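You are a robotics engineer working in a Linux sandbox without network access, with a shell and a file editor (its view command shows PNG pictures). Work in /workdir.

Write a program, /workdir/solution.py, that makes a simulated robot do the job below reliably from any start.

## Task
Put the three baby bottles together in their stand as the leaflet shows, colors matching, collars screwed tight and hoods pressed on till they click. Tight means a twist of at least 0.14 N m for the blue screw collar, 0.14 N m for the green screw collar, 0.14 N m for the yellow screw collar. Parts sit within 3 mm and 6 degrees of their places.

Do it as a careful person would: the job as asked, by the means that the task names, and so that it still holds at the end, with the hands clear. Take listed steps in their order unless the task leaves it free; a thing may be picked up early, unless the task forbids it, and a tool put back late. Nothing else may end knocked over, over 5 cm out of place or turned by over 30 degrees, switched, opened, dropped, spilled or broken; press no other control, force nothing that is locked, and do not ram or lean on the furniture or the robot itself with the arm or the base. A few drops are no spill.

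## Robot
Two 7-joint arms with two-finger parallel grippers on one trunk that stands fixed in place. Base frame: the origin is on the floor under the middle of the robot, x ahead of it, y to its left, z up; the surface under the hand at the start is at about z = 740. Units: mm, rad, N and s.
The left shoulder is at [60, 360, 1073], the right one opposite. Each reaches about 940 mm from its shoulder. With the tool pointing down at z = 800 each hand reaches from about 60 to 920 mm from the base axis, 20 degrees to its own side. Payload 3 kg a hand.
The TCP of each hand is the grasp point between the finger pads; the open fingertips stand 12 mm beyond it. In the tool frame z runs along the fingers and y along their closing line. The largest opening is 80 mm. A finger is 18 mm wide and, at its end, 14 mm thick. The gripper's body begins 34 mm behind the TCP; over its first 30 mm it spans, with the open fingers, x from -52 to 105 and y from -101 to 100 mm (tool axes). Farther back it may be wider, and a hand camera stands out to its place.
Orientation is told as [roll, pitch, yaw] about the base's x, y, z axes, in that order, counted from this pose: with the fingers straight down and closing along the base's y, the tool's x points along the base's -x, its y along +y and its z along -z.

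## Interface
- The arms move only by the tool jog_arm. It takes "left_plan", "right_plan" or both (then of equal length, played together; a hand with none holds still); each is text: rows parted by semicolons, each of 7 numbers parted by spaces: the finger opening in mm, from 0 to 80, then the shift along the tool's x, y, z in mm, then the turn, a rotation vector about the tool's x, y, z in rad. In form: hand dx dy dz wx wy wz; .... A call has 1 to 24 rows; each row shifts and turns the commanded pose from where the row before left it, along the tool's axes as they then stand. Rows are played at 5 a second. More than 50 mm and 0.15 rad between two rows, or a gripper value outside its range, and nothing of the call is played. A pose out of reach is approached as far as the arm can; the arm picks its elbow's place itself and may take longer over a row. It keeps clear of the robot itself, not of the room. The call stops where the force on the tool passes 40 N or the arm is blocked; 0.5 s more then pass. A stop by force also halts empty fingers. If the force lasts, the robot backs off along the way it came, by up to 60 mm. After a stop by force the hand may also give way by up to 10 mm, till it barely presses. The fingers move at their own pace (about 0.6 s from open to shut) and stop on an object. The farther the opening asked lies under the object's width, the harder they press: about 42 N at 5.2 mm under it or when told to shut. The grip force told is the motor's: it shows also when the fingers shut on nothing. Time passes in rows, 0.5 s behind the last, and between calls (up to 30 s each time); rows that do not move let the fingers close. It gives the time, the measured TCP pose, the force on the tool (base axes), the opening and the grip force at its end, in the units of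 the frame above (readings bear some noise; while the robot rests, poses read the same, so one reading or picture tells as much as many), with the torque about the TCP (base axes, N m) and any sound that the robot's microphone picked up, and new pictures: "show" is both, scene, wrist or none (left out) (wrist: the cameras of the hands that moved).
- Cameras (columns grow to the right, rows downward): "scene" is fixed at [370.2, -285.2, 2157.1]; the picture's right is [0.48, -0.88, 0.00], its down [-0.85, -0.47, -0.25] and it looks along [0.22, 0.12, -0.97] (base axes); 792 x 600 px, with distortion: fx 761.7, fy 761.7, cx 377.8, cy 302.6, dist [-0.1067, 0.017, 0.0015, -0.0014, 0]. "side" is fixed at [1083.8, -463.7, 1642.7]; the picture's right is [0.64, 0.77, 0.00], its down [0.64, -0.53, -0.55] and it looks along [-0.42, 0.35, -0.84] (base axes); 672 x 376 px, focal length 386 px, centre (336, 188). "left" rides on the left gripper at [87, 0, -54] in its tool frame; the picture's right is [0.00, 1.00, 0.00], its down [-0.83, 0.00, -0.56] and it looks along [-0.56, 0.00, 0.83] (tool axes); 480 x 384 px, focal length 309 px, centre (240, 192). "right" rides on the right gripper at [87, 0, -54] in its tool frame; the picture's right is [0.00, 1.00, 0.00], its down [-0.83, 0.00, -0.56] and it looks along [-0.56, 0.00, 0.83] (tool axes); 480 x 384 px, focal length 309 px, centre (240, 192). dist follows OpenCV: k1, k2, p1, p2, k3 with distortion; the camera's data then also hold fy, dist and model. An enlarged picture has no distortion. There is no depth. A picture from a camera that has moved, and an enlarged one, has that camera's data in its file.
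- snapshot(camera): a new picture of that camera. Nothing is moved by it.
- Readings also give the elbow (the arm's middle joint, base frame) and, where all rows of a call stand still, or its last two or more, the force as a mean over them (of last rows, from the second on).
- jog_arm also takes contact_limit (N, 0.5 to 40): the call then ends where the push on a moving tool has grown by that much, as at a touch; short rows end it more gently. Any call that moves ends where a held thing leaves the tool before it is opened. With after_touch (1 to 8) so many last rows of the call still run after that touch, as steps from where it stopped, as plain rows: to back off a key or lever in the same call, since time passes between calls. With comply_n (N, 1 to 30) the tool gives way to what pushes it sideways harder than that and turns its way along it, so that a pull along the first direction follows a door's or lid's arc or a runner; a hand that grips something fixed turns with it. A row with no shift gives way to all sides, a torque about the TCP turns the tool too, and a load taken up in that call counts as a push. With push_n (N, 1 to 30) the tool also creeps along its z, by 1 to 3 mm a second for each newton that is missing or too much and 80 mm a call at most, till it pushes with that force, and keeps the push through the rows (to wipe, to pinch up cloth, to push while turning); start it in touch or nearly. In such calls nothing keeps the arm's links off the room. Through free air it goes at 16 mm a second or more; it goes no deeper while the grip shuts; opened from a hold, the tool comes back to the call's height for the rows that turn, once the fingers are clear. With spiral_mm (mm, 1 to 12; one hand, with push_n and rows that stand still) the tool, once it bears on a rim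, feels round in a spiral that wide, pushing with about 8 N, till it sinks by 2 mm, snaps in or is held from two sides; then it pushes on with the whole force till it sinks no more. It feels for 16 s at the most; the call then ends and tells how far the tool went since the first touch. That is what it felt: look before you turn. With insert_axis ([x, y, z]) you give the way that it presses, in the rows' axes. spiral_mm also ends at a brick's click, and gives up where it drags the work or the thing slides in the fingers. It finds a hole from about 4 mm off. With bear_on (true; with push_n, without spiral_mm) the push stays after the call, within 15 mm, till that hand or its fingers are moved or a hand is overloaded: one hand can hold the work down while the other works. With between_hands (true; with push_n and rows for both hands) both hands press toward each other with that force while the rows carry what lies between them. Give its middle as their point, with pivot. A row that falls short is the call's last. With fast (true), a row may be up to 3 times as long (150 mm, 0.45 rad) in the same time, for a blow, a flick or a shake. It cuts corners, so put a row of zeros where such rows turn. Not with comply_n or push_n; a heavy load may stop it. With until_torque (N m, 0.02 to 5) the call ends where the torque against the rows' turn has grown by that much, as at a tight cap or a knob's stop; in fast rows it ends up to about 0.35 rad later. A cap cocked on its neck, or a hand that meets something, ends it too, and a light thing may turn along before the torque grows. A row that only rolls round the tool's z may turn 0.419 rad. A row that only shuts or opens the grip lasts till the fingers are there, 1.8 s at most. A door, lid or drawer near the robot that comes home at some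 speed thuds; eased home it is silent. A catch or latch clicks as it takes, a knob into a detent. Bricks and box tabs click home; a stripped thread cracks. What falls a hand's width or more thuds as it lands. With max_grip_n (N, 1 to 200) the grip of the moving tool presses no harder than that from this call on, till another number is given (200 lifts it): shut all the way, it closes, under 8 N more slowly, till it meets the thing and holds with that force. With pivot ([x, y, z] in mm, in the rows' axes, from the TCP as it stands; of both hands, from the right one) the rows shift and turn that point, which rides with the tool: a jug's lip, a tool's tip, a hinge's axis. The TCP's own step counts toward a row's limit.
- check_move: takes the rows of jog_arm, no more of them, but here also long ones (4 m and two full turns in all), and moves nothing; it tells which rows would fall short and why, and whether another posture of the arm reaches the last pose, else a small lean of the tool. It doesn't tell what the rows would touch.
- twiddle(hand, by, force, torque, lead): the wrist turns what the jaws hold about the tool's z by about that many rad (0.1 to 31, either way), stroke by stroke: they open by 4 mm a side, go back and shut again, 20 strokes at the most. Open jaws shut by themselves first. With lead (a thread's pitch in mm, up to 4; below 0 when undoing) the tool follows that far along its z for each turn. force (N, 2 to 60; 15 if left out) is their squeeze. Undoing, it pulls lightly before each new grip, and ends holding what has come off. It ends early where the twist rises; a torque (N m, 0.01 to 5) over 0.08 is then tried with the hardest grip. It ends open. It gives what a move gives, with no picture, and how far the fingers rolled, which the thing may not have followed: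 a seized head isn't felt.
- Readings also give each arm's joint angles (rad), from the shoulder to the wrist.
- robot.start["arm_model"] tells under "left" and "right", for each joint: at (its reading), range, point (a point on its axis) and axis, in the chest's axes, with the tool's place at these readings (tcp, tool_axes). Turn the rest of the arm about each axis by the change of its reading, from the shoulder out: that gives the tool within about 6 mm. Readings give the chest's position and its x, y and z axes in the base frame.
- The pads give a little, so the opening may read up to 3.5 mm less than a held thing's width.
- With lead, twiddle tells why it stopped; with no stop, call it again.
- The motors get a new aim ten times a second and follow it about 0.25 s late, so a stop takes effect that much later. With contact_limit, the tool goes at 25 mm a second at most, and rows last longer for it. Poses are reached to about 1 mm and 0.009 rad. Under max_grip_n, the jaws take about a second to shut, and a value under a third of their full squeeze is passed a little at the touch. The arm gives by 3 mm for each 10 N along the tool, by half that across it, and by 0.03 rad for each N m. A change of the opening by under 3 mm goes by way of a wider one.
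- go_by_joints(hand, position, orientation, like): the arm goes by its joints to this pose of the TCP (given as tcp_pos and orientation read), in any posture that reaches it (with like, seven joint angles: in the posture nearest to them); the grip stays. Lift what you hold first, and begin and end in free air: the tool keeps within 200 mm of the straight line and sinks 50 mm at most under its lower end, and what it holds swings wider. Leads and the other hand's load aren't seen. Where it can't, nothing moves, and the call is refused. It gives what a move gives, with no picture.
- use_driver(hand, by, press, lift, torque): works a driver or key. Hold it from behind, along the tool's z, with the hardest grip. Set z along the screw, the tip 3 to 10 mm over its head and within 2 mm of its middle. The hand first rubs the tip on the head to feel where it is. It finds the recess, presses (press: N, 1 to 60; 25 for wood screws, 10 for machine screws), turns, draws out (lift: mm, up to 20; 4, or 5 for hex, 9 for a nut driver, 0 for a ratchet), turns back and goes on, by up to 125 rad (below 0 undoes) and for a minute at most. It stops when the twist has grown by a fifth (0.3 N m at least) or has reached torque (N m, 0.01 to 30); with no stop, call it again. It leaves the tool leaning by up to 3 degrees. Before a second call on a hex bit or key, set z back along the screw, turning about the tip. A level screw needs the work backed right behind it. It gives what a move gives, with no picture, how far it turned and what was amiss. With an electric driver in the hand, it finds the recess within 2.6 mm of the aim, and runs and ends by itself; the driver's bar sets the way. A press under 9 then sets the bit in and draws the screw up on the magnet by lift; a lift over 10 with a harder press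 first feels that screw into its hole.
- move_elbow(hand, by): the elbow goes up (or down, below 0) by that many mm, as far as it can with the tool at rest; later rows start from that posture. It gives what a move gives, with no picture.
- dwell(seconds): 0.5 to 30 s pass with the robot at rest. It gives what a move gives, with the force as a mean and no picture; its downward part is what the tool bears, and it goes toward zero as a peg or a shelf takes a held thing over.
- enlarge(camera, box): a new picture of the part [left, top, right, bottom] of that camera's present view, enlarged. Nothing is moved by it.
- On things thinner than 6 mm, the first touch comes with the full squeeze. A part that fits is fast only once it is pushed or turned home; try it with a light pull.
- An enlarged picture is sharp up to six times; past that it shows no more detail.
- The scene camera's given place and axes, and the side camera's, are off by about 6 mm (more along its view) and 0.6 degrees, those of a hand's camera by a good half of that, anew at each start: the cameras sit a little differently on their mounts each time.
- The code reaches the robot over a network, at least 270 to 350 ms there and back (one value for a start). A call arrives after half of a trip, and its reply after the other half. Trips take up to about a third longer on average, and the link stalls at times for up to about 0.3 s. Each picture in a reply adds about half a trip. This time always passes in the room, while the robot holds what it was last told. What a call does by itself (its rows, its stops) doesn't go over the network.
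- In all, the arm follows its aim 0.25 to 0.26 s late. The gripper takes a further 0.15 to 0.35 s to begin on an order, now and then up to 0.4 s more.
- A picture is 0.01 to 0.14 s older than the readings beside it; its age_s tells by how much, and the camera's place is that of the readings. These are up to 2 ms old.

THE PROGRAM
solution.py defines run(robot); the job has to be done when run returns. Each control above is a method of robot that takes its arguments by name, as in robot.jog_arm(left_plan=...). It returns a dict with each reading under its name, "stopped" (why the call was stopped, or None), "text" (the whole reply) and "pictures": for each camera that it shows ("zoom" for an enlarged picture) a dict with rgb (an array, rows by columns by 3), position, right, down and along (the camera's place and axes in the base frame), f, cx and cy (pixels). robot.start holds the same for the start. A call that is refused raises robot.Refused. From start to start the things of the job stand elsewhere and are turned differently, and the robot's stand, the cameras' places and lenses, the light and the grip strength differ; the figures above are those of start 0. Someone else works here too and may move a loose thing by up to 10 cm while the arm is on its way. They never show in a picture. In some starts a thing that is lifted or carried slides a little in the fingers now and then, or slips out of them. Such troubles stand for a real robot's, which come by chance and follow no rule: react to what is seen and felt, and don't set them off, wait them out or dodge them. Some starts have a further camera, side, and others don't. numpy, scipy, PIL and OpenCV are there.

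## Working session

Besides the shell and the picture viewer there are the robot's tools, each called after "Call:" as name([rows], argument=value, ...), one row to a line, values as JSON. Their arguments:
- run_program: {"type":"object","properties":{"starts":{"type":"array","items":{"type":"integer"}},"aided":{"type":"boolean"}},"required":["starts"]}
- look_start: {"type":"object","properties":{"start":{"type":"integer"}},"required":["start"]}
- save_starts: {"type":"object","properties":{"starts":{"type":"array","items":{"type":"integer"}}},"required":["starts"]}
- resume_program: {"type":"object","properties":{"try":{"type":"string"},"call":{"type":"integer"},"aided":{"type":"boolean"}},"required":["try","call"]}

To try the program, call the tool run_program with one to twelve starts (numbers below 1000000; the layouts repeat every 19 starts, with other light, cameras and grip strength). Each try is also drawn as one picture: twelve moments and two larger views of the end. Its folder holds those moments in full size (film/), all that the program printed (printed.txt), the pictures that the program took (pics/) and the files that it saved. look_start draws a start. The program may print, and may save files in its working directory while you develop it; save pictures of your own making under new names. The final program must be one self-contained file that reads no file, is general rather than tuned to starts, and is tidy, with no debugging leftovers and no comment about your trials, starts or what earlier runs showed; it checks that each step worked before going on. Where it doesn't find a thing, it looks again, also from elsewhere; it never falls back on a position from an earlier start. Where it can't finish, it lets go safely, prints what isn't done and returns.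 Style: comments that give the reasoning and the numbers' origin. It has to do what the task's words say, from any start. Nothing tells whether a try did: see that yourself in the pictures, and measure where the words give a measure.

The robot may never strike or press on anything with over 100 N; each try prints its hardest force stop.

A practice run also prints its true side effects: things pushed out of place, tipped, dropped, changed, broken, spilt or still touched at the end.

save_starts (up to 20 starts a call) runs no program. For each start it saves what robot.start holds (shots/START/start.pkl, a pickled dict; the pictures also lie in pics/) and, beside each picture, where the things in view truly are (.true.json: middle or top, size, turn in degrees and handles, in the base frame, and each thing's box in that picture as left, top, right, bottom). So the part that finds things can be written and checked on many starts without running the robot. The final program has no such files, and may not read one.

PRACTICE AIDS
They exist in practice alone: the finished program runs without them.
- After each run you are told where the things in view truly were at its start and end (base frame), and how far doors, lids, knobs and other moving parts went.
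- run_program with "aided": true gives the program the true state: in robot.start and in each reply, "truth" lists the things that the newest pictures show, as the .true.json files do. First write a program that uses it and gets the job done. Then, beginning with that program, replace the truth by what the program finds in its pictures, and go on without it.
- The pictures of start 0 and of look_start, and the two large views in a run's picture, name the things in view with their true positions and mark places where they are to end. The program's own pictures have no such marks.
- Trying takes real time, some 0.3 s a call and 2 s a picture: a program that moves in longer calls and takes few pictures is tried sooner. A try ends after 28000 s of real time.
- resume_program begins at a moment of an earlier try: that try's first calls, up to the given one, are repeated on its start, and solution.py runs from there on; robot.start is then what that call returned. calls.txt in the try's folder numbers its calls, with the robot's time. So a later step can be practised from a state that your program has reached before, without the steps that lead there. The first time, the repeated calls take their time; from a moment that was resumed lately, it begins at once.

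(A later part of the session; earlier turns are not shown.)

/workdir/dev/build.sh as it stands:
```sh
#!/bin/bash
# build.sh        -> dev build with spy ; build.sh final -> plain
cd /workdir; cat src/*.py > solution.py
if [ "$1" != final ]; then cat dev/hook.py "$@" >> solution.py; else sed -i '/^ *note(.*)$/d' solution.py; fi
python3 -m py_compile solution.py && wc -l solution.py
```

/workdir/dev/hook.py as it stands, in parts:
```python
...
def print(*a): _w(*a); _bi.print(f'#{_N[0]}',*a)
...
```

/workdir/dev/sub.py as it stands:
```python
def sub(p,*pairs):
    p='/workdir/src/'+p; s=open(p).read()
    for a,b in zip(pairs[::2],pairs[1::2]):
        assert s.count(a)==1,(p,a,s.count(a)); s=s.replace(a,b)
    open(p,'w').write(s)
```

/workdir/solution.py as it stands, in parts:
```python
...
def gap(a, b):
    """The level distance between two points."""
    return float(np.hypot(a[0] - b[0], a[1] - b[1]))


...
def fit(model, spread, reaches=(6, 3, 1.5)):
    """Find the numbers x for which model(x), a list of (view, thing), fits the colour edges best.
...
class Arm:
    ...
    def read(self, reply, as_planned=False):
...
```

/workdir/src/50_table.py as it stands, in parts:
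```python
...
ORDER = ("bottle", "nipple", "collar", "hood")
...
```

```bash
cd /workdir; cat src/50_table*
```

```text
# --------------------------------------------------------------------------
# What is where
# --------------------------------------------------------------------------

RING_PITCH = 76.0
ORDER = ("bottle", "nipple", "collar", "hood")
WANTED = [(kind, colour) for kind in ("ring", "bottle", "collar", "hood") for colour in COLOURS]
WANTED += [("nipple", "amber")] * 3


class Table:
    """The loose parts, the stand with what has been put on it, and the leaflet."""

    def __init__(self, things, leaflet):
        self.leaflet = leaflet
        self.loose = [thing for thing in things if thing.kind != "ring"]
        # The rings are moulded in a row, so they are set exactly on their common line.
        rings = [thing for thing in things if thing.kind == "ring"]
        first, last = max(itertools.combinations(rings, 2), key=lambda pair: gap(pair[0].foot, pair[1].foot))
        middle, line = np.mean([ring.foot for ring in rings], axis=0), unit(last.foot - first.foot)
        rings.sort(key=lambda ring: ring.foot @ line)
        self.stacks = {ring.colour: [replace(ring, foot=middle + (k - 1) * RING_PITCH * line)]
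                       for k, ring in enumerate(rings)}
        # Whatever lies between the things that stand on the table is table too.
        self.top = cv2.convexHull(np.float32([thing.foot[:2] for thing in self.loose + self.base()]))

    @property
    def rings(self):
        return [stack[0] for stack in self.stacks.values()]

    @property
    def mounted(self):
        return [thing for stack in self.stacks.values() for thing in stack]

    @property
    def known(self):
        return [thing for thing in self.loose if not thing.lost] + self.mounted

    @property
    def standing(self):
        return [thing for thing in self.loose if thing.stands]

    def base(self, rings=None):
        first, middle, last = (ring.foot for ring in rings or self.rings)
        line = unit(last - first)
        return [Thing("base", "white", middle * [1, 1, 0] + TABLE * UP + u * line + v * np.cross(UP, line))
                for u in np.linspace(-98, 98, 6) for v in (-21, 21)]

    def obstacles(self, without=(), filled=False):
        """What is in the hand's way now or, if `filled`, once the three bottles are finished."""
        things = self.known + self.base()
        if filled:
            things = [thing for thing in things if thing.kind != "bottle"]
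            things += [self.seated("hood", colour) for colour in self.stacks]
        return Obstacles([thing for thing in things if thing not in without], self.leaflet)

    def seated(self, kind, colour):
        """A part where it is to go: in the ring, or on the bottle once that stands there."""
        under = self.stacks[colour][:2][-1]
        return Thing(kind, "amber" if kind == "nipple" else colour,
                     np.array([*under.foot[:2], TABLE + HANDLING[kind].seat]))

    def free_spots(self, part, keep_clear):
        """Places on the table with room for a part, the nearest and least crowded first."""
        others = [thing for thing in self.loose if thing is not part and not thing.lost]
        spots = []
        for x, y in itertools.product(range(480, 860, 14), range(-560, 561, 14)):
            foot = np.array([x, y, TABLE])
            nearest = min([gap(foot, thing.middle) - thing.footprint for thing in others], default=100)
            inside = cv2.pointPolygonTest(self.top, (x, y), True)
            aloof = min(gap(foot, thing.middle) for thing in [*self.rings, *keep_clear])
            # A part's radius and an open finger beside it make 45 mm.
            if nearest > 36 and aloof > 80 and inside > -5:
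                crowding = max(56 - nearest, 0) + 0.5 * max(125 - aloof, 0) + max(15 - inside, 0)
                spots.append((gap(foot, part.foot) + 10 * crowding, foot))
        return [foot for _, foot in sorted(spots, key=lambda spot: spot[0])]

    # ---- the loose parts in pictures

    def notice(self, view):
        """Bring the loose parts up to date with a picture; gives those that it shows for sure."""
        sure = []
        for thing in self.loose:
            if not thing.lost and view.shows(view.project(thing.at(thing.shape.coloured_middle))):
                seen, share = settle(view, thing)
                if share * overlap(view, seen) > 0.35:
                    thing.foot = seen.foot
                    sure.append(thing)
        for kind, colour in dict.fromkeys((thing.kind, thing.colour) for thing in self.standing if thing not in sure):
            for seen, score in detect(view, kind, colour):
                unsure = [thing for thing in self.standing
                          if (thing.kind, thing.colour) == (kind, colour) and thing not in sure]
                thing = min(unsure, key=lambda thing: gap(thing.foot, seen.foot), default=None)
                if thing and score > 0.55 and self.could_stand(thing, seen, view):
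                    thing.foot = seen.foot
                    sure.append(thing)
        return sure

    def could_stand(self, thing, seen, view):
        """A place is not believed if it is taken, or if the leaflet's pictures are in the line of sight."""
        if self.leaflet and self.leaflet.hides(view, seen.at(seen.shape.coloured_middle)):
            return False
        return gap(seen.foot, thing.foot) < 130 and all(gap(seen.foot, other.middle) > 28
                                                        for other in self.known if other is not thing)

    def stray_spots(self, view, part):
        """Where a picture shows a part's colour and nothing known accounts for it, nearest to its last place first."""
        spots = [view.on_level(pixel, TABLE + 20) for pixel in blobs(view, strays(view, part.colour))]
        spots = [spot for spot in spots if spot is not None and not (self.leaflet and self.leaflet.hides(view, spot))]
        return sorted(spots, key=lambda spot: gap(spot, part.foot))

    def found(self, part, seen):
        """Take note of how a lost part lies; it may even have dropped into its place."""
        part.foot, part.axis, part.lost = seen.foot, seen.axis, False
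        if seen.tilt < 0.15 and abs(seen.foot[2] - TABLE) < 4:
            part.foot[2], part.axis = TABLE, UP
        elif seen.tilt < 0.1 and abs(seen.foot[2] - TABLE - HANDLING[part.kind].seat) < 4 and self.adopt(part, 5):
            self.loose.remove(part)

    def adopt(self, part, within):
        """Count a part as put in its place if it is that near to a stack that is due for it; tells whether it is."""
        for colour, stack in self.stacks.items():
            seat = self.seated(part.kind, colour)
            if seat.colour == part.colour and len(stack) == ORDER.index(part.kind) + 1 and gap(part.foot, seat.foot) < within:
                stack.append(seat)
                return True
        return False

    # ---- the stand in pictures

    def move_stand(self, shift, angle):
        middle = self.rings[1].foot
        for thing in self.mounted:
            thing.foot = thing.moved([*shift[:2], 0], angle * UP, middle).foot

    def follow_stand(self, view, colour=None):
        """Fit the stand, by its rings and the bottles' bands, to a picture; tells whether it is there.

        It takes two colours to tell how the stand is turned, but the one `colour` will do if it hasn't moved.
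        A band counts half, since alone it would fit a bottle anywhere.
        """
        marks = [thing for stack in self.stacks.values() for thing in stack[:2]]
        middle = self.rings[1].foot

        def attempt(shift, angle):
            x, shares = fit(lambda x: [(view, mark.moved([*shift + x[:2], 0], (angle + x[2]) * UP, middle))
                                       for mark in marks], [15, 15, 0.15], (8, 4, 2))
            shift, angle = shift + x[:2], angle + x[2]
            scores = dict.fromkeys(COLOURS, 0.0)
            for mark, share in zip(marks, shares):
                scores[mark.colour] += share if mark.kind == "ring" else share / 2
            unmoved = colour and np.hypot(*shift) + RING_PITCH * abs(angle) < 8
            note("stand", {c: round(s, 2) for c, s in scores.items()}, shift.round(1), round(angle, 3))
            return max(sorted(scores.values())[1], scores[colour] if unmoved else 0), shift, angle

        best = attempt(np.zeros(2), 0.0)
        if best[0] < 0.45:
            best = max([best] + [attempt(*guess) for guess in self.stand_guesses(view)], key=lambda result: result[0])
        if best[0] >= 0.45:
            self.move_stand(*best[1:])
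        return best[0] >= 0.45

    def stand_guesses(self, view):
        """Shifts and turns that put two rings onto two patches of their colours."""
        middle = self.rings[1].foot
        spots = {ring: [view.on_level(pixel, ring.top - 8) for pixel in blobs(view, view.mask[ring.colour])]
                 for ring in self.rings}
        for one, other in itertools.combinations(self.rings, 2):
            for a, b in itertools.product(spots[one], spots[other]):
                if a is None or b is None or abs(gap(a, b) - gap(one.foot, other.foot)) > 20:
                    continue
                was, now = other.foot - one.foot, b - a
                angle = wrap(np.arctan2(now[1], now[0]) - np.arctan2(was[1], was[0]))
                shift = (a + b) / 2 - middle - turn(angle * UP) @ ((one.foot + other.foot) / 2 - middle)
                # With a bottle in the ring, only the near side of either shows.
                for depth in (0, 20):
                    yield shift[:2] + depth * unit(((a + b) / 2 - view.position)[:2]), angle

    def plain_view(self, colour, yaw):
        """Whether a hand over this ring, at this yaw, sees it past the other bottles."""
        camera = self.stacks[colour][0].foot - RING_PITCH * heading(yaw)
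        return all(gap(camera, stack[0].foot) > 36 for stack in self.stacks.values() if len(stack) > 1)

    def inspect(self, view, colour, level=-1):
        """Measure a bottle, which has 2 mm of play in its ring, and one part of its stack; gives that, or None."""
        stack = self.stacks[colour]
        bottle, part = stack[1], stack[level]

        def model(x):
            pairs = [(view, bottle.moved([*x[:2], 0]))]
            if part is not bottle:
                pairs.append((view, part.moved([*x[:2] + x[2:4], x[4]], [*x[5:], 0])))
            return pairs

        x, shares = fit(model, [5, 5, 0.7, 0.7, 5, 0.1, 0.1], (5, 3, 1.5))
        seen = model(x)[-1][1]
        note("inspect", part, x.round(2), shares.round(2), round(gap(bottle.foot[:2] + x[:2], stack[0].foot), 1))
        # All of a collar's or nipple's outline shows, but only some 0.7 of a band's, or of a hood's on its collar.
        least = 0.6 if part.kind in ("collar", "nipple") else 0.3
        if shares[0] < 0.3 or shares[-1] < least or gap(bottle.foot[:2] + x[:2], stack[0].foot) > 4:
            return None
        for thing in stack[1:]:
            thing.foot = thing.foot + [*x[:2], 0]
        return seen

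    def misplaced(self, views, colour):
        """How a stack's uppermost part really sits, or None if it isn't there.

        It may be cocked on the neck, or lean with its bottle, which can jam at 10 degrees in the ring.
        """
        ring, *_, top = self.stacks[colour]

        def attempt(guess):
            def model(x):
                return guess.moved(x[:3], [*x[3:], 0], guess.middle)

            x, shares = fit(lambda x: [(view, model(x)) for view in views], [5, 5, 5, 0.2, 0.2], (8, 5, 3, 1.5))
            return model(x), shares.mean()

        guesses = [top] + [top.moved(0, 0.15 * heading(k * np.pi / 4), ring.middle) for k in range(8)]
        seen, share = max(map(attempt, guesses), key=lambda result: result[1])
        note("misplaced", (seen.middle - top.middle).round(1), seen.axis.round(2), round(share, 2))
        return seen if share > 0.4 and seen.tilt < 0.4 and abs(seen.middle[2] - top.middle[2]) < 15 else None


def take_stock(views, leaflet):
    """The wanted things that the pictures show, each where the pictures agree best, and those they don't."""
    sightings = [(thing, score) for view in views for kind, colour in dict.fromkeys(WANTED)
                 for thing, score in detect(view, kind, colour)
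                 if not (leaflet and leaflet.hides(view, thing.at(thing.shape.coloured_middle)))]

    def support(thing):
        return sum(score - 0.4 for other, score in sightings
                   if (other.kind, other.colour) == (thing.kind, thing.colour) and gap(other.foot, thing.foot) < 20)

    things, missing = [], list(WANTED)
    for thing, score in sorted(sightings, key=lambda sighting: -support(sighting[0]) - sighting[1]):
        if ((thing.kind, thing.colour) in missing and support(thing) > 0.12
                and all(gap(thing.foot, other.foot) > 30 for other in things)):
            missing.remove((thing.kind, thing.colour))
            things.append(thing)
    return things, missing


def camera_error(views, things):
    """How a hand's camera really sits on its mount: the error for which each thing is in one place in all views.

    None unless one thing then fits well in two of the last three views, which are the close ones.
    """
    error = np.zeros(6)
    # The hood's pale flanks make it the least exact mark.
    things = [thing for thing in things if thing.kind != "hood"]
    # A camera that sits 10 mm off shows near things 4 mm too wide or narrow, so the first round is lenient.
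    for least in (0.1, 0.4, 0.6):
        sightings = [[] for _ in things]
        for (k, thing), view in itertools.product(enumerate(things), views):
            if gap(view.position, thing.foot) < 330 and view.shows(view.project(thing.foot), 20):
                seen, share = settle(view.corrected(error), thing, (12, 6, 3))
                if share > least and overlap(view.corrected(error), seen) > 0.6:
                    sightings[k].append((view, seen.foot))
        things = [replace(thing, foot=np.mean([foot for _, foot in own], axis=0)) if own else thing
                  for thing, own in zip(things, sightings)]
        marks = [(thing, [view for view, _ in own]) for thing, own in zip(things, sightings) if len(own) > 1]
        if not marks:
            return None

        def model(x):
            return [(view.corrected(error + x[:6]), thing.moved([*shift, 0]))
                    for (thing, own), shift in zip(marks, x[6:].reshape(-1, 2)) for view in own]

        # The task gives the mount's error as about 3.5 mm, more along the view, and 0.35 degrees.
        x, shares = fit(model, [3.5, 3.5, 6] + [0.006] * 3 + [10, 10] * len(marks), (10, 6, 3, 1.5))
        error = error + x[:6]
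    return error if any(sum(view in own for view in views[-3:]) > 1 for _, own in marks) else None
```

```bash
cd /workdir; sed -n 1,350p src/60_job.py
```

```text
# --------------------------------------------------------------------------
# The job
# --------------------------------------------------------------------------

CARRY_GRIP = 25         # N; the parts weigh a few tenths of a newton
THREAD = 6.0            # how far a collar goes down from where it first rests: two turns of 3 mm
TIGHT = 0.24            # N m; the 0.14 asked for, and four times the torque reading's noise
CLEAR = 190             # over the table, a hand passes the finished bottles with 20 mm to spare
HIGH = 290              # from this height a hand's camera sees the table's whole depth
PATIENCE = 8            # failures of one chore, after which it is left undone


def mounting(kind, colour):
    return f"put the {colour} bottle in its ring" if kind == "bottle" else f"put the {kind} on the {colour} bottle"


class Job:
    def __init__(self, robot):
        self.robot = robot
        self.arms = [Arm(robot, "left"), Arm(robot, "right")]
        self.table = None
        self.unchecked = {}       # for the stacks that are due for a check, how many pictures have to show them right
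        self.caught = set()       # the parts that can't be lifted off their bottles any more
        self.fast = set()         # of those, the ones that are tight or have clicked
        self.unturned = {}        # for a collar and an arm, at what height its camera shows it before any stroke

    # ---- getting about

    def obstacles(self):
        return self.table.obstacles() if self.table else Obstacles([], None)

    def other(self, arm):
        return self.arms[arm is self.arms[0]]

    def nearest(self, point, arms=None):
        return min(arms or self.arms, key=lambda arm: gap(arm.shoulder, point))

    def park(self, arm):
        """Beside the table's front corner, clear of the other arm and of the scene camera's view."""
        rest = Pose.tilted([420, 520 * arm.sign, TABLE + HIGH], 0.0)
        if np.linalg.norm(arm.pose.position - rest.position) > 10:
            arm.move(route(arm, rest, self.obstacles()))
            arm.raise_elbow()

    def go(self, arm, pose, opening=None):
        """Only one arm works over the table at a time."""
        self.park(self.other(arm))
        arm.move(route(arm, pose, self.obstacles()), opening)
        arm.raise_elbow()

    def look(self, arm):
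        view = arm.look()
        if self.table:
            view.known = self.table.known + ([arm.pose.carry(arm.held)] if arm.held else [])
        return view

    def look_at(self, arm, spot, height, swing=0.0):
        """A picture with a spot of the table in its middle, as far as reach and the leaflet allow."""
        yaw = arm.bearing(spot) + swing
        # The camera is 87 mm behind the TCP and 54 mm over it, and looks 34 degrees ahead.
        # A held bottle hides all that lies over 25 degrees ahead, so the spot is then taken at 15.
        ahead = np.tan(np.radians(15 if arm.held else 34)) * (height + 34) - 87
        pose = Pose.tilted(spot - ahead * heading(yaw), yaw).at_height(TABLE + height)
        obstacles = self.obstacles()
        while pose.position[0] > 400 and (arm.reserve(pose) < AMPLE_RESERVE
                                          or obstacles.room(arm, pose, 80, arm.held) < AMPLE_ROOM):
            pose = pose.shifted(-10 * heading(arm.bearing(pose.position)))
        self.go(arm, pose, None if arm.held else 80)
        return self.look(arm)

    def look_around(self):
        """Pictures of the whole table, each with its arm: four from straight ahead, then more from other sides."""
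        for places in (((540, 420, 0), (540, 130, 0)),
                       ((600, 620, 0.3), (720, 400, -1.2), (700, 100, 1.2), (480, 270, 0), (700, 60, -1.2))):
            for arm, (x, y, yaw) in itertools.product(self.arms, places):
                self.go(arm, Pose.tilted([x, y * arm.sign, TABLE + HIGH], yaw * arm.sign), 80)
                yield arm, self.look(arm)

    # ---- finding things

    def survey(self):
        """Find everything, and learn how the hands' cameras sit on their mounts."""
        for arm in self.arms:
            self.park(arm)
        overview = [View(self.robot.snapshot(camera=camera)["pictures"][camera])
                    for camera in ("scene", "side") if camera in self.robot.start["pictures"]]
        for view in overview:
            view.sort_colours(view.table_colour())
        views = {arm: [] for arm in self.arms}
        for count, (arm, view) in enumerate(self.look_around(), 1):
            views[arm].append(view)
            if count >= 4:
                near = [view for own in views.values() for view in own]
                leaflet = find_leaflet(near + overview)
                things, missing = take_stock(near, leaflet)
                note("survey", count, missing, leaflet)
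                if leaflet and not missing:
                    break
        if any(kind == "ring" for kind, _ in missing):
            raise Trouble("the stand isn't seen")
        self.table = Table(things, leaflet)
        self.table.loose += [Thing(kind, colour, self.table.rings[1].foot, lost=True) for kind, colour in missing]
        for arm in self.arms:
            arm.sightings = views[arm]

    def calibrate(self, arm):
        """Look at one thing from three sides: a camera that sits off shows it in three places."""
        marks = [thing for thing in self.table.known if thing.kind in ("ring", "collar", "nipple")]
        marks.sort(key=lambda thing: gap(thing.foot, [640, 200 * arm.sign]) + 60 * (thing.kind == "nipple"))
        for mark in marks[:4]:
            # 150 mm is just over the loose bottles.
            views = arm.sightings + [self.look_at(arm, mark.foot, 150, swing) for swing in (-1.3, 0, 1.3)]
            error = camera_error(views, self.table.known)
            if error is not None:
                note("camera", error.round(4).tolist())
                arm.camera_error = error
                for view in views:
                    self.table.follow_stand(view.corrected(error))
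                    self.table.notice(view.corrected(error))
                return
        raise Trouble("nothing fits its pictures from two sides")

    def search(self, part):
        """Find a part that has been moved or has fallen: around its last place first, then all over the table."""
        part.lost, examined = True, []
        arm = self.nearest(part.foot)
        for _, view in itertools.chain([(arm, self.look_at(arm, part.foot, HIGH))], self.look_around()):
            self.table.follow_stand(view)
            self.table.notice(view)
            for spot in self.table.stray_spots(view, part):
                if all(gap(spot, other) > 40 for other in examined):
                    examined.append(spot)
                    views = [self.look_at(self.nearest(spot), spot, CLEAR, swing) for swing in (-1.2, 0, 1.2)]
                    seen, score = locate(views, part, spot, self.table.leaflet)
                    note("locate", part, spot.round(), seen.middle.round(1), seen.axis.round(2), round(score, 2))
                    if score > 0.25:
                        self.table.found(part, seen)
                        return
        raise Trouble(f"the {part} is nowhere to be seen")

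    def find_stand(self, arm):
        for swing in (0, 0.8, -0.8):
            view = self.look_at(arm, self.table.rings[1].foot, HIGH, swing)
            self.table.notice(view)
            if self.table.follow_stand(view):
                return
        raise Trouble("the stand is nowhere to be seen")

    def over_stack(self, colour, grips, rise):
        """Hover `rise` mm over the best of grips() at a ring, once the stand is seen to be there.

        Gives that grip and the picture taken from it.
        """
        stack, confirmed = self.table.stacks[colour], False
        for _ in range(4):
            grip = best_of([grip for grip in grips() if self.table.plain_view(colour, grip.pose.yaw)],
                           self.table.obstacles(stack))
            if not grip:
                raise Trouble(f"the hand can't get at the {colour} ring")
            self.go(grip.arm, grip.pose.shifted(rise * UP), None if grip.arm.held else grip.opening)
            view, before = self.look(grip.arm), stack[0].foot
            if self.table.follow_stand(view, colour) or confirmed:
                if gap(before, stack[0].foot) < 15:
                    return grip, view
            else:
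                # Either it is gone, or the hand and what it holds hide too much of it.
                self.find_stand(grip.arm)
                confirmed = gap(before, stack[0].foot) < 5
        raise Trouble("the stand keeps moving")

    # ---- taking and putting down

    def pick(self, grip, part):
        """Take a loose part and lift it."""
        arm, before = grip.arm, replace(part)
        self.go(arm, grip.pose.shifted(HOVER * UP), grip.opening)
        if part not in self.table.notice(self.look(arm)):
            self.search(part)
            if part in self.table.loose and gap(part.foot, before.foot) < 20:
                self.go(arm, grip.pose.shifted(HOVER * UP), grip.opening)
        if part not in self.table.loose or gap(part.foot, before.foot) >= 20 or part.axis @ before.axis < 0.98:
            raise Trouble(f"the {part} was not where it had been")
        pose = grip.pose.shifted(part.foot - before.foot)
        if self.table.obstacles([part]).room(arm, pose, grip.opening) < LEAST_ROOM - 2:
            raise Trouble(f"there is less room around the {part} than it seemed")
        self.close_on(arm, pose, part, CARRY_GRIP)
        if part.stands:
            # The fingers have centred it; while it is still on the table, one picture tells where it is in them.
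            seen, share = settle(self.look(arm), part)
            arm.held = arm.pose.take(seen if share > 0.3 else part)
            note("held", arm.held.foot.round(1), (seen.foot - part.foot).round(1), round(share, 2))
        else:
            arm.held = centred(arm.pose.take(part), grip.square)
        self.table.loose.remove(part)
        arm.move([arm.aim.shifted(15 * UP)])

    def close_on(self, arm, pose, part, force, exact=1.5, width=None):
        """Come down around a part from above, to within `exact` mm, and shut the fingers on it."""
        if arm.approach(np.zeros(3), pose.position, 6, exact):
            raise Trouble(f"the hand met something over the {part}")
        if abs(arm.pose.position[2] - pose.position[2]) > max(exact - 0.2, 0.8):
            arm.feel(arm.aim.shifted((pose.position[2] - arm.pose.position[2]) * UP))
        arm.grip(0, force)
        # The pads give by up to 3.5 mm.
        if arm.width < EMPTY or part.axis[2] == 1 and not -4 < arm.width - (width or HANDLING[part.kind].width) < 3:
            raise Trouble(f"the fingers shut to {arm.width} mm on the {part}")

    def check_grip(self, arm, view):
        """Measure how the held part lies in the fingers now, as it may have slid; tells whether it was seen."""
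        def measured(model, spread):
            x, shares = fit(lambda x: [(view, arm.pose.carry(model(x)))], spread, (10, 5, 2.5, 1.5))
            note("grip", x.round(2).tolist(), shares.round(2))
            return model(x), shares[0]

        # The pads keep it in their middle and square to them; it can slide and swing between them.
        swung, swung_share = measured(lambda x: arm.held.moved(x[:3], [*x[3:], 0], np.zeros(3)),
                                      [4, 0.5, 6, 0.015, 0.15])
        # One camera can hardly tell a slight swing from a shift along its view. The part's weight draws it
        # straight down, so that is taken to have happened unless the picture clearly shows more.
        sunk, sunk_share = measured(lambda x: arm.held.moved(x[0] * UP @ arm.pose.axes), [8])
        if max(swung_share, sunk_share) < 0.3:
            return False
        arm.held = sunk if sunk_share > swung_share - 0.12 else swung
        return True

    def lower(self, arm, foot, yaw, entry, beyond):
        """Lower the held part onto `foot`, or `beyond` mm past it, until it rests; gives how far over it that is.

        Its way may be barred from `entry` mm over that place on, so it is centred just above.
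        """
        pose = placing(arm.held, foot, yaw)
        offset = (foot - pose.position) @ pose.axes
        if np.linalg.norm(pose.lean - arm.aim.lean) > 0.015:
            arm.move([pose.at_height(arm.aim.position[2])])
        if not arm.approach(offset, foot + 3 * UP, entry - 3, 0.6):
            arm.feel(arm.aim.shifted(-(3 + beyond) * UP), TOUCH - 1, 1.5)
        return (arm.pose.position + arm.pose.axes @ offset - foot)[2]

    def let_go(self, arm, rise=HOVER):
        arm.release()
        arm.move([arm.aim.shifted(rise * UP)], stride=18)

    def resting_place(self, arm, held, part, takers, keep_clear):
        """A free spot, and the grip there, where an arm can stand a part for one of `takers`, now or later."""
        now, later = self.table.obstacles([part]), self.table.obstacles([part], filled=part.kind != "bottle")
        for foot in self.table.free_spots(part, keep_clear):
            there = Thing(part.kind, part.colour, foot)
            able = [taker for taker in takers if reaches(taker, grip_pose(there, 0.0), AMPLE_RESERVE + 4)]
            if able and gap(foot, arm.shoulder) < 900:
                put = best_of(resting_grips(arm, held, foot), now)
                get = put and put.cost < 9 and best_of(upright_grips(able, there), later)
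                if get and get.cost < 7:
                    return foot, put
        return None

    def put_down(self, arm, takers=(), keep_clear=()):
        """Stand the held part on a free spot of the table, as upright as the hand can; gives it."""
        part = arm.pose.carry(arm.held)
        place = (self.resting_place(arm, arm.held, part, takers or self.takers(part), keep_clear)
                 or self.resting_place(arm, arm.held, part, self.arms, ()))
        if not place:
            raise Trouble(f"there is no place for the {part}")
        foot, grip = place
        self.go(arm, grip.pose.shifted(HOVER * UP))
        view = self.look(arm)
        self.table.notice(view)
        seen = self.check_grip(arm, view)
        pose = placing(arm.held, foot, grip.pose.yaw)
        if self.table.obstacles().room(arm, pose, grip.opening, arm.held) < LEAST_ROOM - 2:
            raise Trouble(f"the place for the {part} isn't free")
        short = self.lower(arm, foot, grip.pose.yaw, 6, 25)
        part = arm.pose.carry(arm.held)
        note("put", round(short, 1), round(part.tilt, 2))
        if seen and abs(short) < 4 and part.tilt < 0.15:
            part = Thing(part.kind, part.colour, np.array([*part.foot[:2], TABLE]))
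        else:
            part.lost = True
        self.table.loose.append(part)
        self.let_go(arm)
        if part not in self.table.notice(self.look(arm)):
            self.search(part)
        return part

    def set_aside(self, part, takers, keep_clear=()):
        """Stand a part where one of `takers` can take it with an upright hand."""
        grips = [best_of(upright_grips([arm], part, TILTS), self.table.obstacles([part])) for arm in self.arms]
        for grip in sorted(filter(None, grips), key=lambda grip: grip.cost):
            if self.resting_place(grip.arm, grip.pose.take(part), part, takers, keep_clear):
                self.pick(grip, part)
                self.put_down(grip.arm, takers, keep_clear)
                return
        self.make_room(part)

    def make_room(self, part):
        """No hand can get at a part: take its nearest neighbour away for the next try."""
        for other in sorted(self.table.standing, key=lambda other: gap(other.foot, part.middle)):
            if other is not part and gap(other.foot, part.middle) < 130:
                grip = best_of(upright_grips(self.arms, other, TILTS), self.table.obstacles([other]))
                if grip:
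                    self.pick(grip, other)
                    self.put_down(grip.arm, keep_clear=[part])
                    break
        raise Trouble(f"no hand could get at the {part}")

    # ---- fallen parts

    def stand_up(self, part):
        """Take a fallen part from above and stand it on its foot."""
        grip = best_of(fallen_grips(self.arms, part), self.table.obstacles([part]))
        if not grip:
            self.make_room(part)
        note("fallen grip", grip.arm.side, grip.pose, grip.cost, grip.square)
        self.pick(grip, part)
        arm = grip.arm
        if grip.square and second_grip(arm.held):
            arm = self.hand_over(arm)
        if not self.put_down(arm).stands:
            raise Trouble(f"the {part} doesn't stand yet")

    def hand_over(self, giver):
        """Let the other hand take a part from its top, which no hand can reach while it lies; gives that arm."""
        taker, opening, obstacles = self.other(giver), opening_for(giver.held.kind), self.obstacles()
        height, yaw = second_grip(giver.held)

        def taking(part):
            return Pose(part.at(height), yaw * giver.sign, lean_between(UP, part.axis))

        def leaning(pose):
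            return [replace(pose, lean=share * pose.lean) for share in (0, 0.5, 1)]

        # The hands meet between the arms, as low as there is room, and each leans by half of the part's turn.
        for level in range(90, 400, 10):
            offer = Pose.tilted([620, 0, TABLE + level], -giver.sign * np.pi / 2, np.arccos(-giver.held.axis[2]) / 2)
            take = taking(offer.carry(giver.held))
            poses = [(giver, pose, giver.held) for pose in leaning(offer) + leaning(offer.drawn_back(150))]
            poses += [(taker, pose, take.take(offer.carry(giver.held))) for pose in leaning(take)]
            poses += [(taker, pose, None) for pose in leaning(take.drawn_back(150))]
            if min(obstacles.room(arm, pose, opening, held) for arm, pose, held in poses) >= AMPLE_ROOM:
                break
        self.go(giver, leaning(offer)[0])
        giver.move([offer])
        self.check_grip(giver, self.look(giver))
        part = giver.pose.carry(giver.held)
        take = taking(part)
        try:
            taker.move(route(taker, leaning(take.drawn_back(150))[0], obstacles), opening)
            taker.move([take.drawn_back(150), take.drawn_back(60)])
            if taker.approach(np.zeros(3), take.position, 25, 1.0, part.axis):
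                raise Trouble(f"the {taker.side} hand met something as it took over the {part}")
```

```bash
cd /workdir; sed -n 351,700p src/60_job.py
```

```text
            taker.grip(0, CARRY_GRIP)
            if taker.width < EMPTY:
                raise Trouble(f"the {taker.side} hand missed the {part}")
            taker.held, giver.held = centred(taker.pose.take(part), True), None
        finally:
            idle, busy = (giver, taker) if taker.held else (taker, giver)
            idle.release()
            idle.move([idle.aim.drawn_back(150)])
            for arm in (idle, busy):
                arm.move([leaning(arm.aim)[0]])
        return taker

    # ---- getting within reach

    def workers(self, ring, least=LEAST_RESERVE + 1):
        """The arms that easily reach over a ring with an upright hand; if none does, those that just do."""
        pose = Pose.tilted([*ring.foot[:2], TABLE + HANDLING["hood"].seat + HANDLING["hood"].height], 0.0)
        return ([arm for arm in self.arms if reaches(arm, pose, AMPLE_RESERVE)]
                or [arm for arm in self.arms if reaches(arm, pose, least)])

    def takers(self, part):
        """The arms that could put a part in its place; a nipple fits on any bottle."""
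        rings = [ring for ring in self.table.rings if part.colour in (ring.colour, "amber")]
        return [arm for arm in self.arms if any(arm in self.workers(ring) for ring in rings)] or self.arms

    def stand_in_reach(self):
        # Before it is filled, it has to leave 3 mm for its creeping under the screwing.
        least = LEAST_RESERVE + (3 if len(self.table.mounted) == 3 else 1)
        return all(self.workers(ring, least) for ring in self.table.rings)

    def draw_stand_near(self):
        """Screwing needs an upright hand over each ring; slide the stand as little as gives that."""
        rings, middle = self.table.rings, self.table.rings[1].foot
        # A bottle spins in its ring, so only an empty stand can be turned.
        angles = np.linspace(-0.44, 0.44, 9) if len(self.table.mounted) == 3 else [0.0]
        options = []
        for dx, dy, angle in itertools.product(range(-201, 1, 3), range(-42, 43, 6), angles):
            there = [ring.moved([dx, dy, 0], angle * UP, middle) for ring in rings]
            # An upright hand reaches 803 mm from its shoulder where it hovers over a bottle.
            reserve = 803 - max(gap(ring.foot, self.nearest(ring.foot).shoulder) for ring in there)
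            if reserve > LEAST_RESERVE + 5:
                # If at all possible, it stays well within the 5 cm that count as its place.
                cost = (max(gap(a.foot, b.foot) for a, b in zip(rings, there))
                        + 4 * max(AMPLE_RESERVE - reserve, 0) + 8 * max(np.hypot(dx, dy) - 42, 0))
                options.append((cost, there, np.array([dx, dy, 0.0]), angle))
        if not options:
            raise Trouble("the stand is too far away")
        _, there, shift, angle = min(options, key=lambda option: option[0])
        halfway = [ring.moved(shift / 2, angle / 2 * UP, middle) for ring in rings]
        swept = self.table.base(there) + self.table.base(halfway)
        for part in self.table.standing:
            if min(gap(part.foot, disc.foot) - disc.shape.radius for disc in swept) < part.shape.radius + 4:
                self.set_aside(part, self.arms, there)
        # It is taken by whatever is uppermost, best in its middle.
        stacks = [list(self.table.stacks.values())[k] for k in (1, 0, 2)]
        stack = next((stack for stack in stacks
                      if best_of(upright_grips(self.arms, stack[-1], TILTS), self.table.obstacles(stack))), stacks[0])
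        grip, view = self.over_stack(stack[0].colour, lambda: upright_grips(self.arms, stack[-1], TILTS), HOVER)
        self.table.notice(view)
        if gap(middle, rings[1].foot) > 10:
            raise Trouble("the stand was not where it had been")
        arm, handle = grip.arm, stack[-1]
        self.close_on(arm, grip_pose(handle, grip.pose.yaw, grip.tilt), handle, 200)
        start, way = arm.pose, handle.moved(shift, angle * UP, middle).foot - handle.foot
        arm.feel(Pose.tilted(arm.aim.position + way, grip.pose.yaw + angle, grip.tilt), 2 * TOUCH, 4)
        share = gap(arm.pose.position, start.position) / max(np.linalg.norm(way), 1)
        self.table.move_stand(share * shift, share * angle)
        self.let_go(arm)
        self.find_stand(arm)
        if not self.stand_in_reach():
            raise Trouble("the stand is still too far away")

    def hemmed_in(self, part):
        """Whether a hand can get at a part now, but hardly once bottles stand in the rings."""
        grips = upright_grips(self.arms, part, TILTS)
        later = best_of(grips, self.table.obstacles([part], filled=True))
        now = best_of(grips, self.table.obstacles([part]))
        return bool(now) and (not later or later.cost > max(9, now.cost + 2))

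    # ---- the leaflet's steps

    def parts_for(self, kind, colour):
        return [part for part in self.table.standing if part.kind == kind and part.colour in (colour, "amber")]

    def fetch(self, kind, colour):
        """Take the part for this bottle with an arm that reaches its ring; gives that arm."""
        workers = self.workers(self.table.stacks[colour][0])
        for _ in range(2):
            parts = self.parts_for(kind, colour)
            if not parts or not workers:
                break
            grips = {part: best_of(upright_grips(workers, part), self.table.obstacles([part])) for part in parts}
            part = min(parts, key=lambda part: gap(part.foot, workers[0].shoulder) / 500
                       + (grips[part].cost if grips[part] else 1000))
            if grips[part]:
                self.pick(grips[part], part)
                return grips[part].arm
            self.set_aside(part, workers)
        raise Trouble(f"the {kind} for the {colour} bottle can't be reached")

    def mount(self, kind, colour):
        """Put a part in its ring or on its bottle."""
        stack = self.table.stacks[colour]
        arm = self.fetch(kind, colour)
        entry = max(thing.top for thing in stack) - TABLE - HANDLING[kind].seat
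        grip, view = self.over_stack(
            colour, lambda: resting_grips(arm, arm.held, self.table.seated(kind, colour).foot), entry + 30)
        if not self.check_grip(arm, view):
            raise Trouble(f"the {arm.held} isn't seen in the fingers")
        if kind != "bottle" and not self.table.inspect(view, colour, 1):
            raise Trouble(f"the {colour} bottle isn't seen in its ring")
        part, arm.heard = self.table.seated(kind, colour), ""
        short = self.lower(arm, part.foot, grip.pose.yaw, entry, 6)
        note("short", round(short, 1), arm.force)
        if 3.5 < short < entry + 3 and not arm.clicked:
            # It stands on the rim of what it should slip into or over.
            arm.play([arm.aim] * 3, push_n=6, spiral_mm=3)
            short = arm.pose.carry(arm.held).foot[2] - part.foot[2]
            note("spiral", round(short, 1), arm.force)
        # A few mm may be only that it has slid in the fingers, and a collar that has met its thread
        # would lift the bottle with it. So it is let go all the same, and the next look tells.
        if short > 10 and not arm.clicked:
            raise Trouble(f"the {part} came to rest {short:.0f} mm over its place")
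        stack.append(part)
        # From one side a cocked part can look right, so it takes two unless it was felt to seat.
        self.unchecked[colour] = 1 if abs(short) < 3.5 else 2
        arm.held = None
        if kind == "hood":
            self.press(arm, part)
        self.let_go(arm)

    def survey_stack(self, colour, rise, earlier=()):
        """Hover over a stack with an empty hand, turned away from `earlier` yaws; gives the arm and its picture."""
        stack = self.table.stacks[colour]
        arm = self.nearest(stack[0].foot, self.workers(stack[0]))
        if gap(self.other(arm).pose.position, stack[0].foot) < 15:
            arm = self.other(arm)

        def grips():
            return [replace(grip, cost=sum(12 * max(1 - abs(grip.pose.yaw - yaw), 0) for yaw in earlier))
                    for grip in upright_grips([arm], stack[-1])]

        return arm, self.over_stack(colour, grips, rise)[1]

    def check(self, colour):
        """See that the uppermost part of a stack sits within the 3 mm and 6 degrees asked for."""
        stack = self.table.stacks[colour]
        part, views, earlier, agreeing = stack[-1], [], [], 0
        for _ in range(3):
            arm, view = self.survey_stack(colour, HOVER, earlier)
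            views.append(view)
            earlier.append(arm.aim.yaw)
            seen = self.table.inspect(view, colour)
            # It can't sit too low, so that side is left to the picture's error.
            agreeing += bool(seen and -4 < seen.foot[2] - part.foot[2] < 2.5 and seen.tilt < 0.09)
            if agreeing == self.unchecked[colour]:
                del self.unchecked[colour]
                return
        seen = self.table.misplaced(views, colour)
        if seen:
            self.reseat(arm, stack, seen)
        elif part not in self.caught:
            self.table.loose.append(replace(stack.pop(), lost=True))
        raise Trouble(f"the {part} wasn't seen to sit in its place")

    def reseat(self, arm, stack, seen):
        """Take a stack's uppermost part as it sits, ease it upright over its place, and set it down anew."""
        height = HANDLING[seen.kind].height
        upright = replace(seen, foot=seen.at(height) - height * UP, axis=UP)
        # Along their closing line the pads turn it upright by themselves; the hand has to do the rest.
        grips = [replace(grip, cost=50 * abs(heading(grip.pose.yaw) @ seen.axis))
                 for grip in upright_grips([arm], upright, TILTS[:5])]
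        grip = best_of(grips, self.table.obstacles(stack))
        if grip:
            self.go(arm, grip.pose.shifted(HOVER * UP), grip.opening + 4)
            self.close_on(arm, grip.pose, seen, CARRY_GRIP)
            pose = placing(centred(arm.pose.take(seen), True), stack[-1].foot, grip.pose.yaw)
            # A slight lift eases a bottle's jam, and leaves a nipple's 6 mm plug in the neck to draw it along.
            arm.feel(pose.shifted(3 * UP), 2 * TOUCH, 3)
            if seen.kind in ("collar", "hood"):
                # This frees a cocked one; one that holds doesn't lift the bottle out of its 22 mm ring.
                arm.feel(pose.shifted(14 * UP), 2 * TOUCH, 3)
            arm.feel(pose.shifted(-5 * UP), TOUCH, 2)
            self.let_go(arm)

    def press(self, arm, hood):
        """Press a hood home, and harder as long as it hasn't been heard to snap on."""
        for push in (8, 16, 28):
            arm.play([arm.aim] * 5, push_n=push)
            note("press", push, arm.force, arm.heard)
            if arm.clicked:
                self.caught.add(hood)
                self.fast.add(hood)
                return

    def press_again(self, colour):
        """If a hood neither clicks nor stands high after the hardest push, it had snapped on unheard."""
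        hood = self.table.stacks[colour][-1]
        arm, _ = self.survey_stack(colour, HOVER)
        self.close_on(arm, grip_pose(hood, arm.aim.yaw), hood, 200, 0.7)
        arm.heard = ""
        self.press(arm, hood)
        self.caught.add(hood)
        self.let_go(arm)
        seen = self.table.inspect(self.survey_stack(colour, HOVER)[1], colour)
        if not arm.clicked and not (seen and seen.foot[2] - hood.foot[2] < 2):
            raise Trouble(f"the {hood} doesn't click")
        self.fast.add(hood)

    def screw(self, colour):
        """Turn a collar down, stroke by stroke, and tighten it.

        The bottle is loose in its ring, so only friction under it keeps it from turning along:
        about 0.012 N m for each newton that the hand pushes down. 10 N do while the thread runs
        free; tightening takes 28 N, and the bottle then slips before the thread could strip.
        """
        collar, stops = self.table.stacks[colour][-1], 0
        for stroke in range(14):
            arm, view = self.survey_stack(colour, 34)
            seen = self.table.inspect(view, colour)
            if not seen:
                raise Trouble(f"the {collar} isn't seen on its bottle")
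            # A picture tells its height up to 2 mm off, but how that has changed to 0.4 mm.
            resting = TABLE + HANDLING["collar"].seat
            unturned = self.unturned.get((collar, arm), seen.foot[2] + resting - collar.foot[2])
            sunk = np.clip(unturned - seen.foot[2], 0, THREAD)
            collar.foot[2] = resting - sunk
            # The twist has to show twice, from fresh grips, as a jolt of the hand can mimic it once.
            if stops >= 2 and sunk > THREAD - 2:
                self.fast.add(collar)
                return
            # Three long strokes bring it to within 0.3 mm of its seat.
            free_run = sunk < THREAD - 1.3 and stroke < 5
            angle, push, twist = (4.0, 10, 0.3) if free_run else (1.6, 28, 0.08)
            # The fingertips take its narrow top, 2 mm over the ribbed band. That is a ledge for them to push on;
            # on the band they could slide down until the palm met the nipples' tips.
            pose = Pose.tilted(collar.at(10.5 + 2 + 12), arm.bearing(collar.foot) - 0.3 * arm.sign + angle / 2)
            looking = arm.aim.yaw
            arm.roll(pose.yaw)
            self.close_on(arm, pose, collar, 200, 0.7, width=40)
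            self.caught.add(collar)
            self.unturned[collar, arm] = unturned
            arm.play([arm.aim] * 4, push_n=push)
            # Should the bottle keep slipping first, twice the torque's noise has to do as a margin.
            stopped = arm.play(arm.path([replace(arm.aim, yaw=arm.aim.yaw - angle)], 1, twist),
                               push_n=push, until_torque=TIGHT if stroke < 8 else 0.19)
            stops = stops + 1 if not free_run and "torque" in (stopped or "") else 0
            self.let_go(arm, 24)
            arm.roll(looking)
        raise Trouble(f"the {collar} doesn't get tight")

    # ---- all of it

    def chores(self):
        """What is to do as things stand, most urgent first: a description, a method and its arguments."""
        if not self.table:
            yield "find the stand and the parts", self.survey
            return
        if any(arm.held for arm in self.arms):
            yield from ((f"put down the {arm.held}", self.put_down, arm) for arm in self.arms if arm.held)
            return
        for arm in reversed(self.arms):
            if not arm.camera_error.any():
                yield f"calibrate the {arm.side} camera", self.calibrate, arm
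        yield from ((f"find the {part}", self.search, part) for part in self.table.loose if part.lost)
        yield from ((f"stand up the {part}", self.stand_up, part)
                    for part in self.table.loose if not part.lost and not part.stands)
        if not self.stand_in_reach():
            yield "draw the stand within reach", self.draw_stand_near
        stacks = self.table.stacks
        yield from ((f"check the {colour} bottle", self.check, colour)
                    for colour in stacks if colour in self.unchecked and len(stacks[colour]) > 1)
        if any(len(stack) == 1 for stack in stacks.values()):
            yield from ((f"bring out the {part}", self.set_aside, part, self.takers(part))
                        for part in self.table.standing if part.kind != "bottle" and self.hemmed_in(part))
        for (level, kind), (colour, stack) in itertools.product(enumerate(ORDER, 1), stacks.items()):
            if len(stack) == level and self.parts_for(kind, colour) and (kind != "hood" or stack[-1] in self.fast):
                yield mounting(kind, colour), self.mount, kind, colour
            elif len(stack) == level + 1 and kind == "collar" and stack[-1] not in self.fast:
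                yield f"screw the {colour} collar tight", self.screw, colour
            elif len(stack) == level + 1 and kind == "hood" and stack[-1] not in self.fast:
                yield f"press the {colour} hood on", self.press_again, colour

    def recover(self):
        """After a trouble: see what the hands still hold, and bring empty ones up into free air."""
        self.unchecked = dict.fromkeys(COLOURS, 2)
        for arm in self.arms:
            if arm.held:
                # Fingers that have lost a part take a moment to shut.
                arm.read(self.robot.dwell(seconds=1))
                if arm.width < EMPTY:
                    part, arm.held = arm.pose.carry(arm.held), None
                    # Lost over its place, it has most likely dropped in; the check that is due will tell.
                    if not self.table.adopt(part, 30):
                        self.table.loose.append(replace(part, lost=True))
            with contextlib.suppress(Trouble):
                if not arm.held:
                    arm.release()
                    arm.move([arm.aim.at_height(max(arm.aim.position[2], TABLE + CLEAR))], stride=18)

    def work(self):
        failures = collections.Counter()
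        # The job takes some 35 chores; the limit only ends one that keeps being undone.
        for _ in range(250):
            name, method, *arguments = next((chore for chore in self.chores() if failures[chore[0]] < PATIENCE),
                                            (None, None))
            if not name:
                break
            note("CHORE", name)
            try:
                method(*arguments)
            except (Trouble, ValueError, cv2.error) as trouble:    # a picture that shows nothing can upset a fit
                print(f"While trying to {name}: {trouble}.")
                note(_tb.format_exc() if not isinstance(trouble, Trouble) else "")
                failures[name] += 1
                self.recover()

    def finish(self):
        """Take the hands away, and tell what is not done."""
        for arm in self.arms:
            with contextlib.suppress(Trouble):
                if arm.held:
                    arm.feel(arm.aim.at_height(TABLE))
                    self.let_go(arm)
                self.park(arm)
        undone = [name for name, *_ in self.chores()]
        for colour, stack in self.table.stacks.items() if self.table else ():
            undone += [mounting(kind, colour) for kind in ORDER[len(stack) - 1:]]
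        print("Not done: " + "; ".join(dict.fromkeys(undone)) + "." if undone else "All three bottles are put together.")


def run(robot):
    job = Job(robot)
    try:
        job.work()
    finally:
        job.finish()
```

```bash
cd /workdir; dev/build.sh final; awk 'length>120 {print FILENAME": "FNR": "length": "$0}' solution.py; grep -n "note\b\|_tb\|print(" solution.py; cat dev/hook.py | head -120; cat dev/sub.py
cat > dev/unused.py <<'E'
import ast,sys,collections,re
src=open('/workdir/solution.py').read()
tree=ast.parse(src)
names=collections.Counter(re.findall(r'[A-Za-z_][A-Za-z_0-9]*',src))
for n in ast.walk(tree):
    if isinstance(n,(ast.FunctionDef,ast.ClassDef)) and names[n.name]<2: print('unused def',n.name)
    if isinstance(n,ast.FunctionDef):
        stores=collections.Counter(); loads=collections.Counter()
        for m in ast.walk(n):
            if isinstance(m,ast.Name): (stores if isinstance(m.ctx,ast.Store) else loads)[m.id]+=1
            if isinstance(m,ast.arg): stores[m.arg]+=1
        for s in stores:
            if not loads[s] and s not in('_','self','cls'): print('unused local',n.name,s)
for n in tree.body:
    if isinstance(n,ast.Assign):
        for t in ast.walk(n.targets[0]):
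            if isinstance(t,ast.Name) and names[t.id]<2: print('unused const',t.id)
    if isinstance(n,(ast.Import,ast.ImportFrom)):
        for a in n.names:
            if names[a.asname or a.name]<2: print('unused import',a.name)
attrs=collections.defaultdict(lambda:[0,0])
for n in ast.walk(tree):
    if isinstance(n,ast.Attribute): attrs[n.attr][isinstance(n.ctx,ast.Load)]+=1
for a,(s,l) in attrs.items():
    if s and not l: print('attr never read',a)
E
python3 dev/unused.py
```

```text
2036 solution.py
solution.py: 1214: 126:             if seat.colour == part.colour and len(stack) == ORDER.index(part.kind) + 1 and gap(part.foot, seat.foot) < within:
solution.py: 2028: 121:         print("Not done: " + "; ".join(dict.fromkeys(undone)) + "." if undone else "All three bottles are put together.")
155:    def footprint(self):
784:                print(f"The {self.side} elbow can't be raised here.")
1203:        """Take note of how a lost part lies; it may even have dropped into its place."""
2013:                print(f"While trying to {name}: {trouble}.")
2028:        print("Not done: " + "; ".join(dict.fromkeys(undone)) + "." if undone else "All three bottles are put together.")


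# ---------------- dev hook (never in the final program)
import pickle as _pk, time as _tm, traceback as _tb, sys as _sys, builtins as _bi
_F=open('full.txt','w'); _N=[0]
def _w(*a): _bi.print(*a,file=_F,flush=True)
def note(*a): _w('     ',*a)
def print(*a): _w(*a); _bi.print(f'#{_N[0]}',*a)
def _nm(n): return n.replace('baby ','').replace('screw ','').replace('bottle h','h').replace('bottle n','n')
class _Spy:
    def __init__(s, robot):
        s.r=robot; s.start=robot.start; s.Refused=robot.Refused; s.log=[s.pack('start',{},robot.start)]; s.n=0; s.seen=[]; s.last=robot.start; s.tr(robot.start,False)
    def pack(s,name,kw,r):
        r=dict(r); r['pictures']={c:{**p,'rgb':cv2.imencode('.png',p['rgb'])[1]} for c,p in r.get('pictures',{}).items()}
        return name,kw,r
    def tr(s,r,pr=True):
        out=[]; free=list(range(len(s.seen))); T=r.get('truth') or []
        pairs=sorted((np.abs(s.seen[i][1]-[*t['centre'],t['tilt']]).max(),k,i) for k,t in enumerate(T) for i in free if s.seen[i][0]==t['name'])
        done=set()
        for d,k,i in pairs:
            if k in done or i not in free: continue
            t=T[k]
            if 'nipple' in t['name'] and d>5 and sum('nipple' in x[0] for x in s.seen)<3: continue
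            done.add(k); free.remove(i); v=np.array([*t['centre'],t['tilt']])
            if d>1.5:
                txt=f"{_nm(t['name'])} {[int(c) for c in t['centre']]} t{t['tilt']:.0f}"+(f" y{t['yaw']:.0f}" if 'stand' in t['name'] else '')
                out.append(txt)
                if d>9 and pr and all(np.linalg.norm(v[:3]-s.last[h+'_tcp_pos'])>(110 if 'stand' in t['name'] else 55) for h in ('left','right')): print('EVENT',[int(c) for c in s.seen[i][1]],'->',txt)
                s.seen[i][1]=v
        for k,t in enumerate(T):
            if k not in done: s.seen.append([t['name'],np.array([*t['centre'],t['tilt']])])
        if out and pr: _w('   T:',' | '.join(out))
    def __getattr__(s,name):
        def call(**kw):
            r=getattr(s.r,name)(**kw); s.n+=1; _N[0]=s.n; s.log.append(s.pack(name,kw,r))
            if 'left_tcp_pos' in r: s.last=r
            if name=='jog_arm':
                for h in ('left','right'):
                    if h+'_plan' not in kw: continue
                    extra=[l for l in r['text'].split('\n') if not l.startswith(('left_','right_','chest','clock','left joints allow','right joints allow')) and l!=r['stopped']]
                    o={k:v for k,v in kw.items() if 'plan' not in k}
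                    _w(f"#{s.n} t={r['clock']} {_sys._getframe(2).f_code.co_name}/{_sys._getframe(3).f_code.co_name} {h[0]} n={kw[h+'_plan'].count(';')+1} {o or ''} p={r[h+'_tcp_pos']} o={r[h+'_orientation']} F={r[h+'_contact_force']} Tz={r[h+'_torque'][2]} w={r[h+'_width']}",extra or '',('STOP '+r['stopped'][:210]) if r['stopped'] else '')
            else: _w(f"#{s.n} {name} {kw}", r['text'][:200] if name=='check_move' else '')
            s.tr(r)
            return r
        return call
_run=run
def run(robot):
    spy=_Spy(robot); t0=_tm.process_time(); w0=_tm.time()
    try: _run(spy)
    except Exception: print(_tb.format_exc()[-900:])
    finally:
        _pk.dump(spy.log,open('log.pkl','wb')); print('cpu',round(_tm.process_time()-t0),'wall',round(_tm.time()-w0))
def sub(p,*pairs):
    p='/workdir/src/'+p; s=open(p).read()
    for a,b in zip(pairs[::2],pairs[1::2]):
        assert s.count(a)==1,(p,a,s.count(a)); s=s.replace(a,b)
    open(p,'w').write(s)
unused local camera_error shares
unused def __post_init__
unused def __str__
```

```bash
cd /workdir/dev; python3 - <<'E'
from sub import sub
sub('50_table.py',
'''            if seat.colour == part.colour and len(stack) == ORDER.index(part.kind) + 1 and gap(part.foot, seat.foot) < within:
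''','''            due = seat.colour == part.colour and len(stack) == ORDER.index(part.kind) + 1
            if due and gap(part.foot, seat.foot) < within:
''',
'''        x, shares = fit(model, [3.5, 3.5, 6]''','''        x, _ = fit(model, [3.5, 3.5, 6]''')
sub('60_job.py',
'''        print("Not done: " + "; ".join(dict.fromkeys(undone)) + "." if undone else "All three bottles are put together.")
''','''        print(f"Not done: {'; '.join(dict.fromkeys(undone))}." if undone else "All three bottles are put together.")
''')
E
cd /workdir; dev/build.sh; cp solution.py dev/builds/030.py
```

```text
2105 solution.py
```

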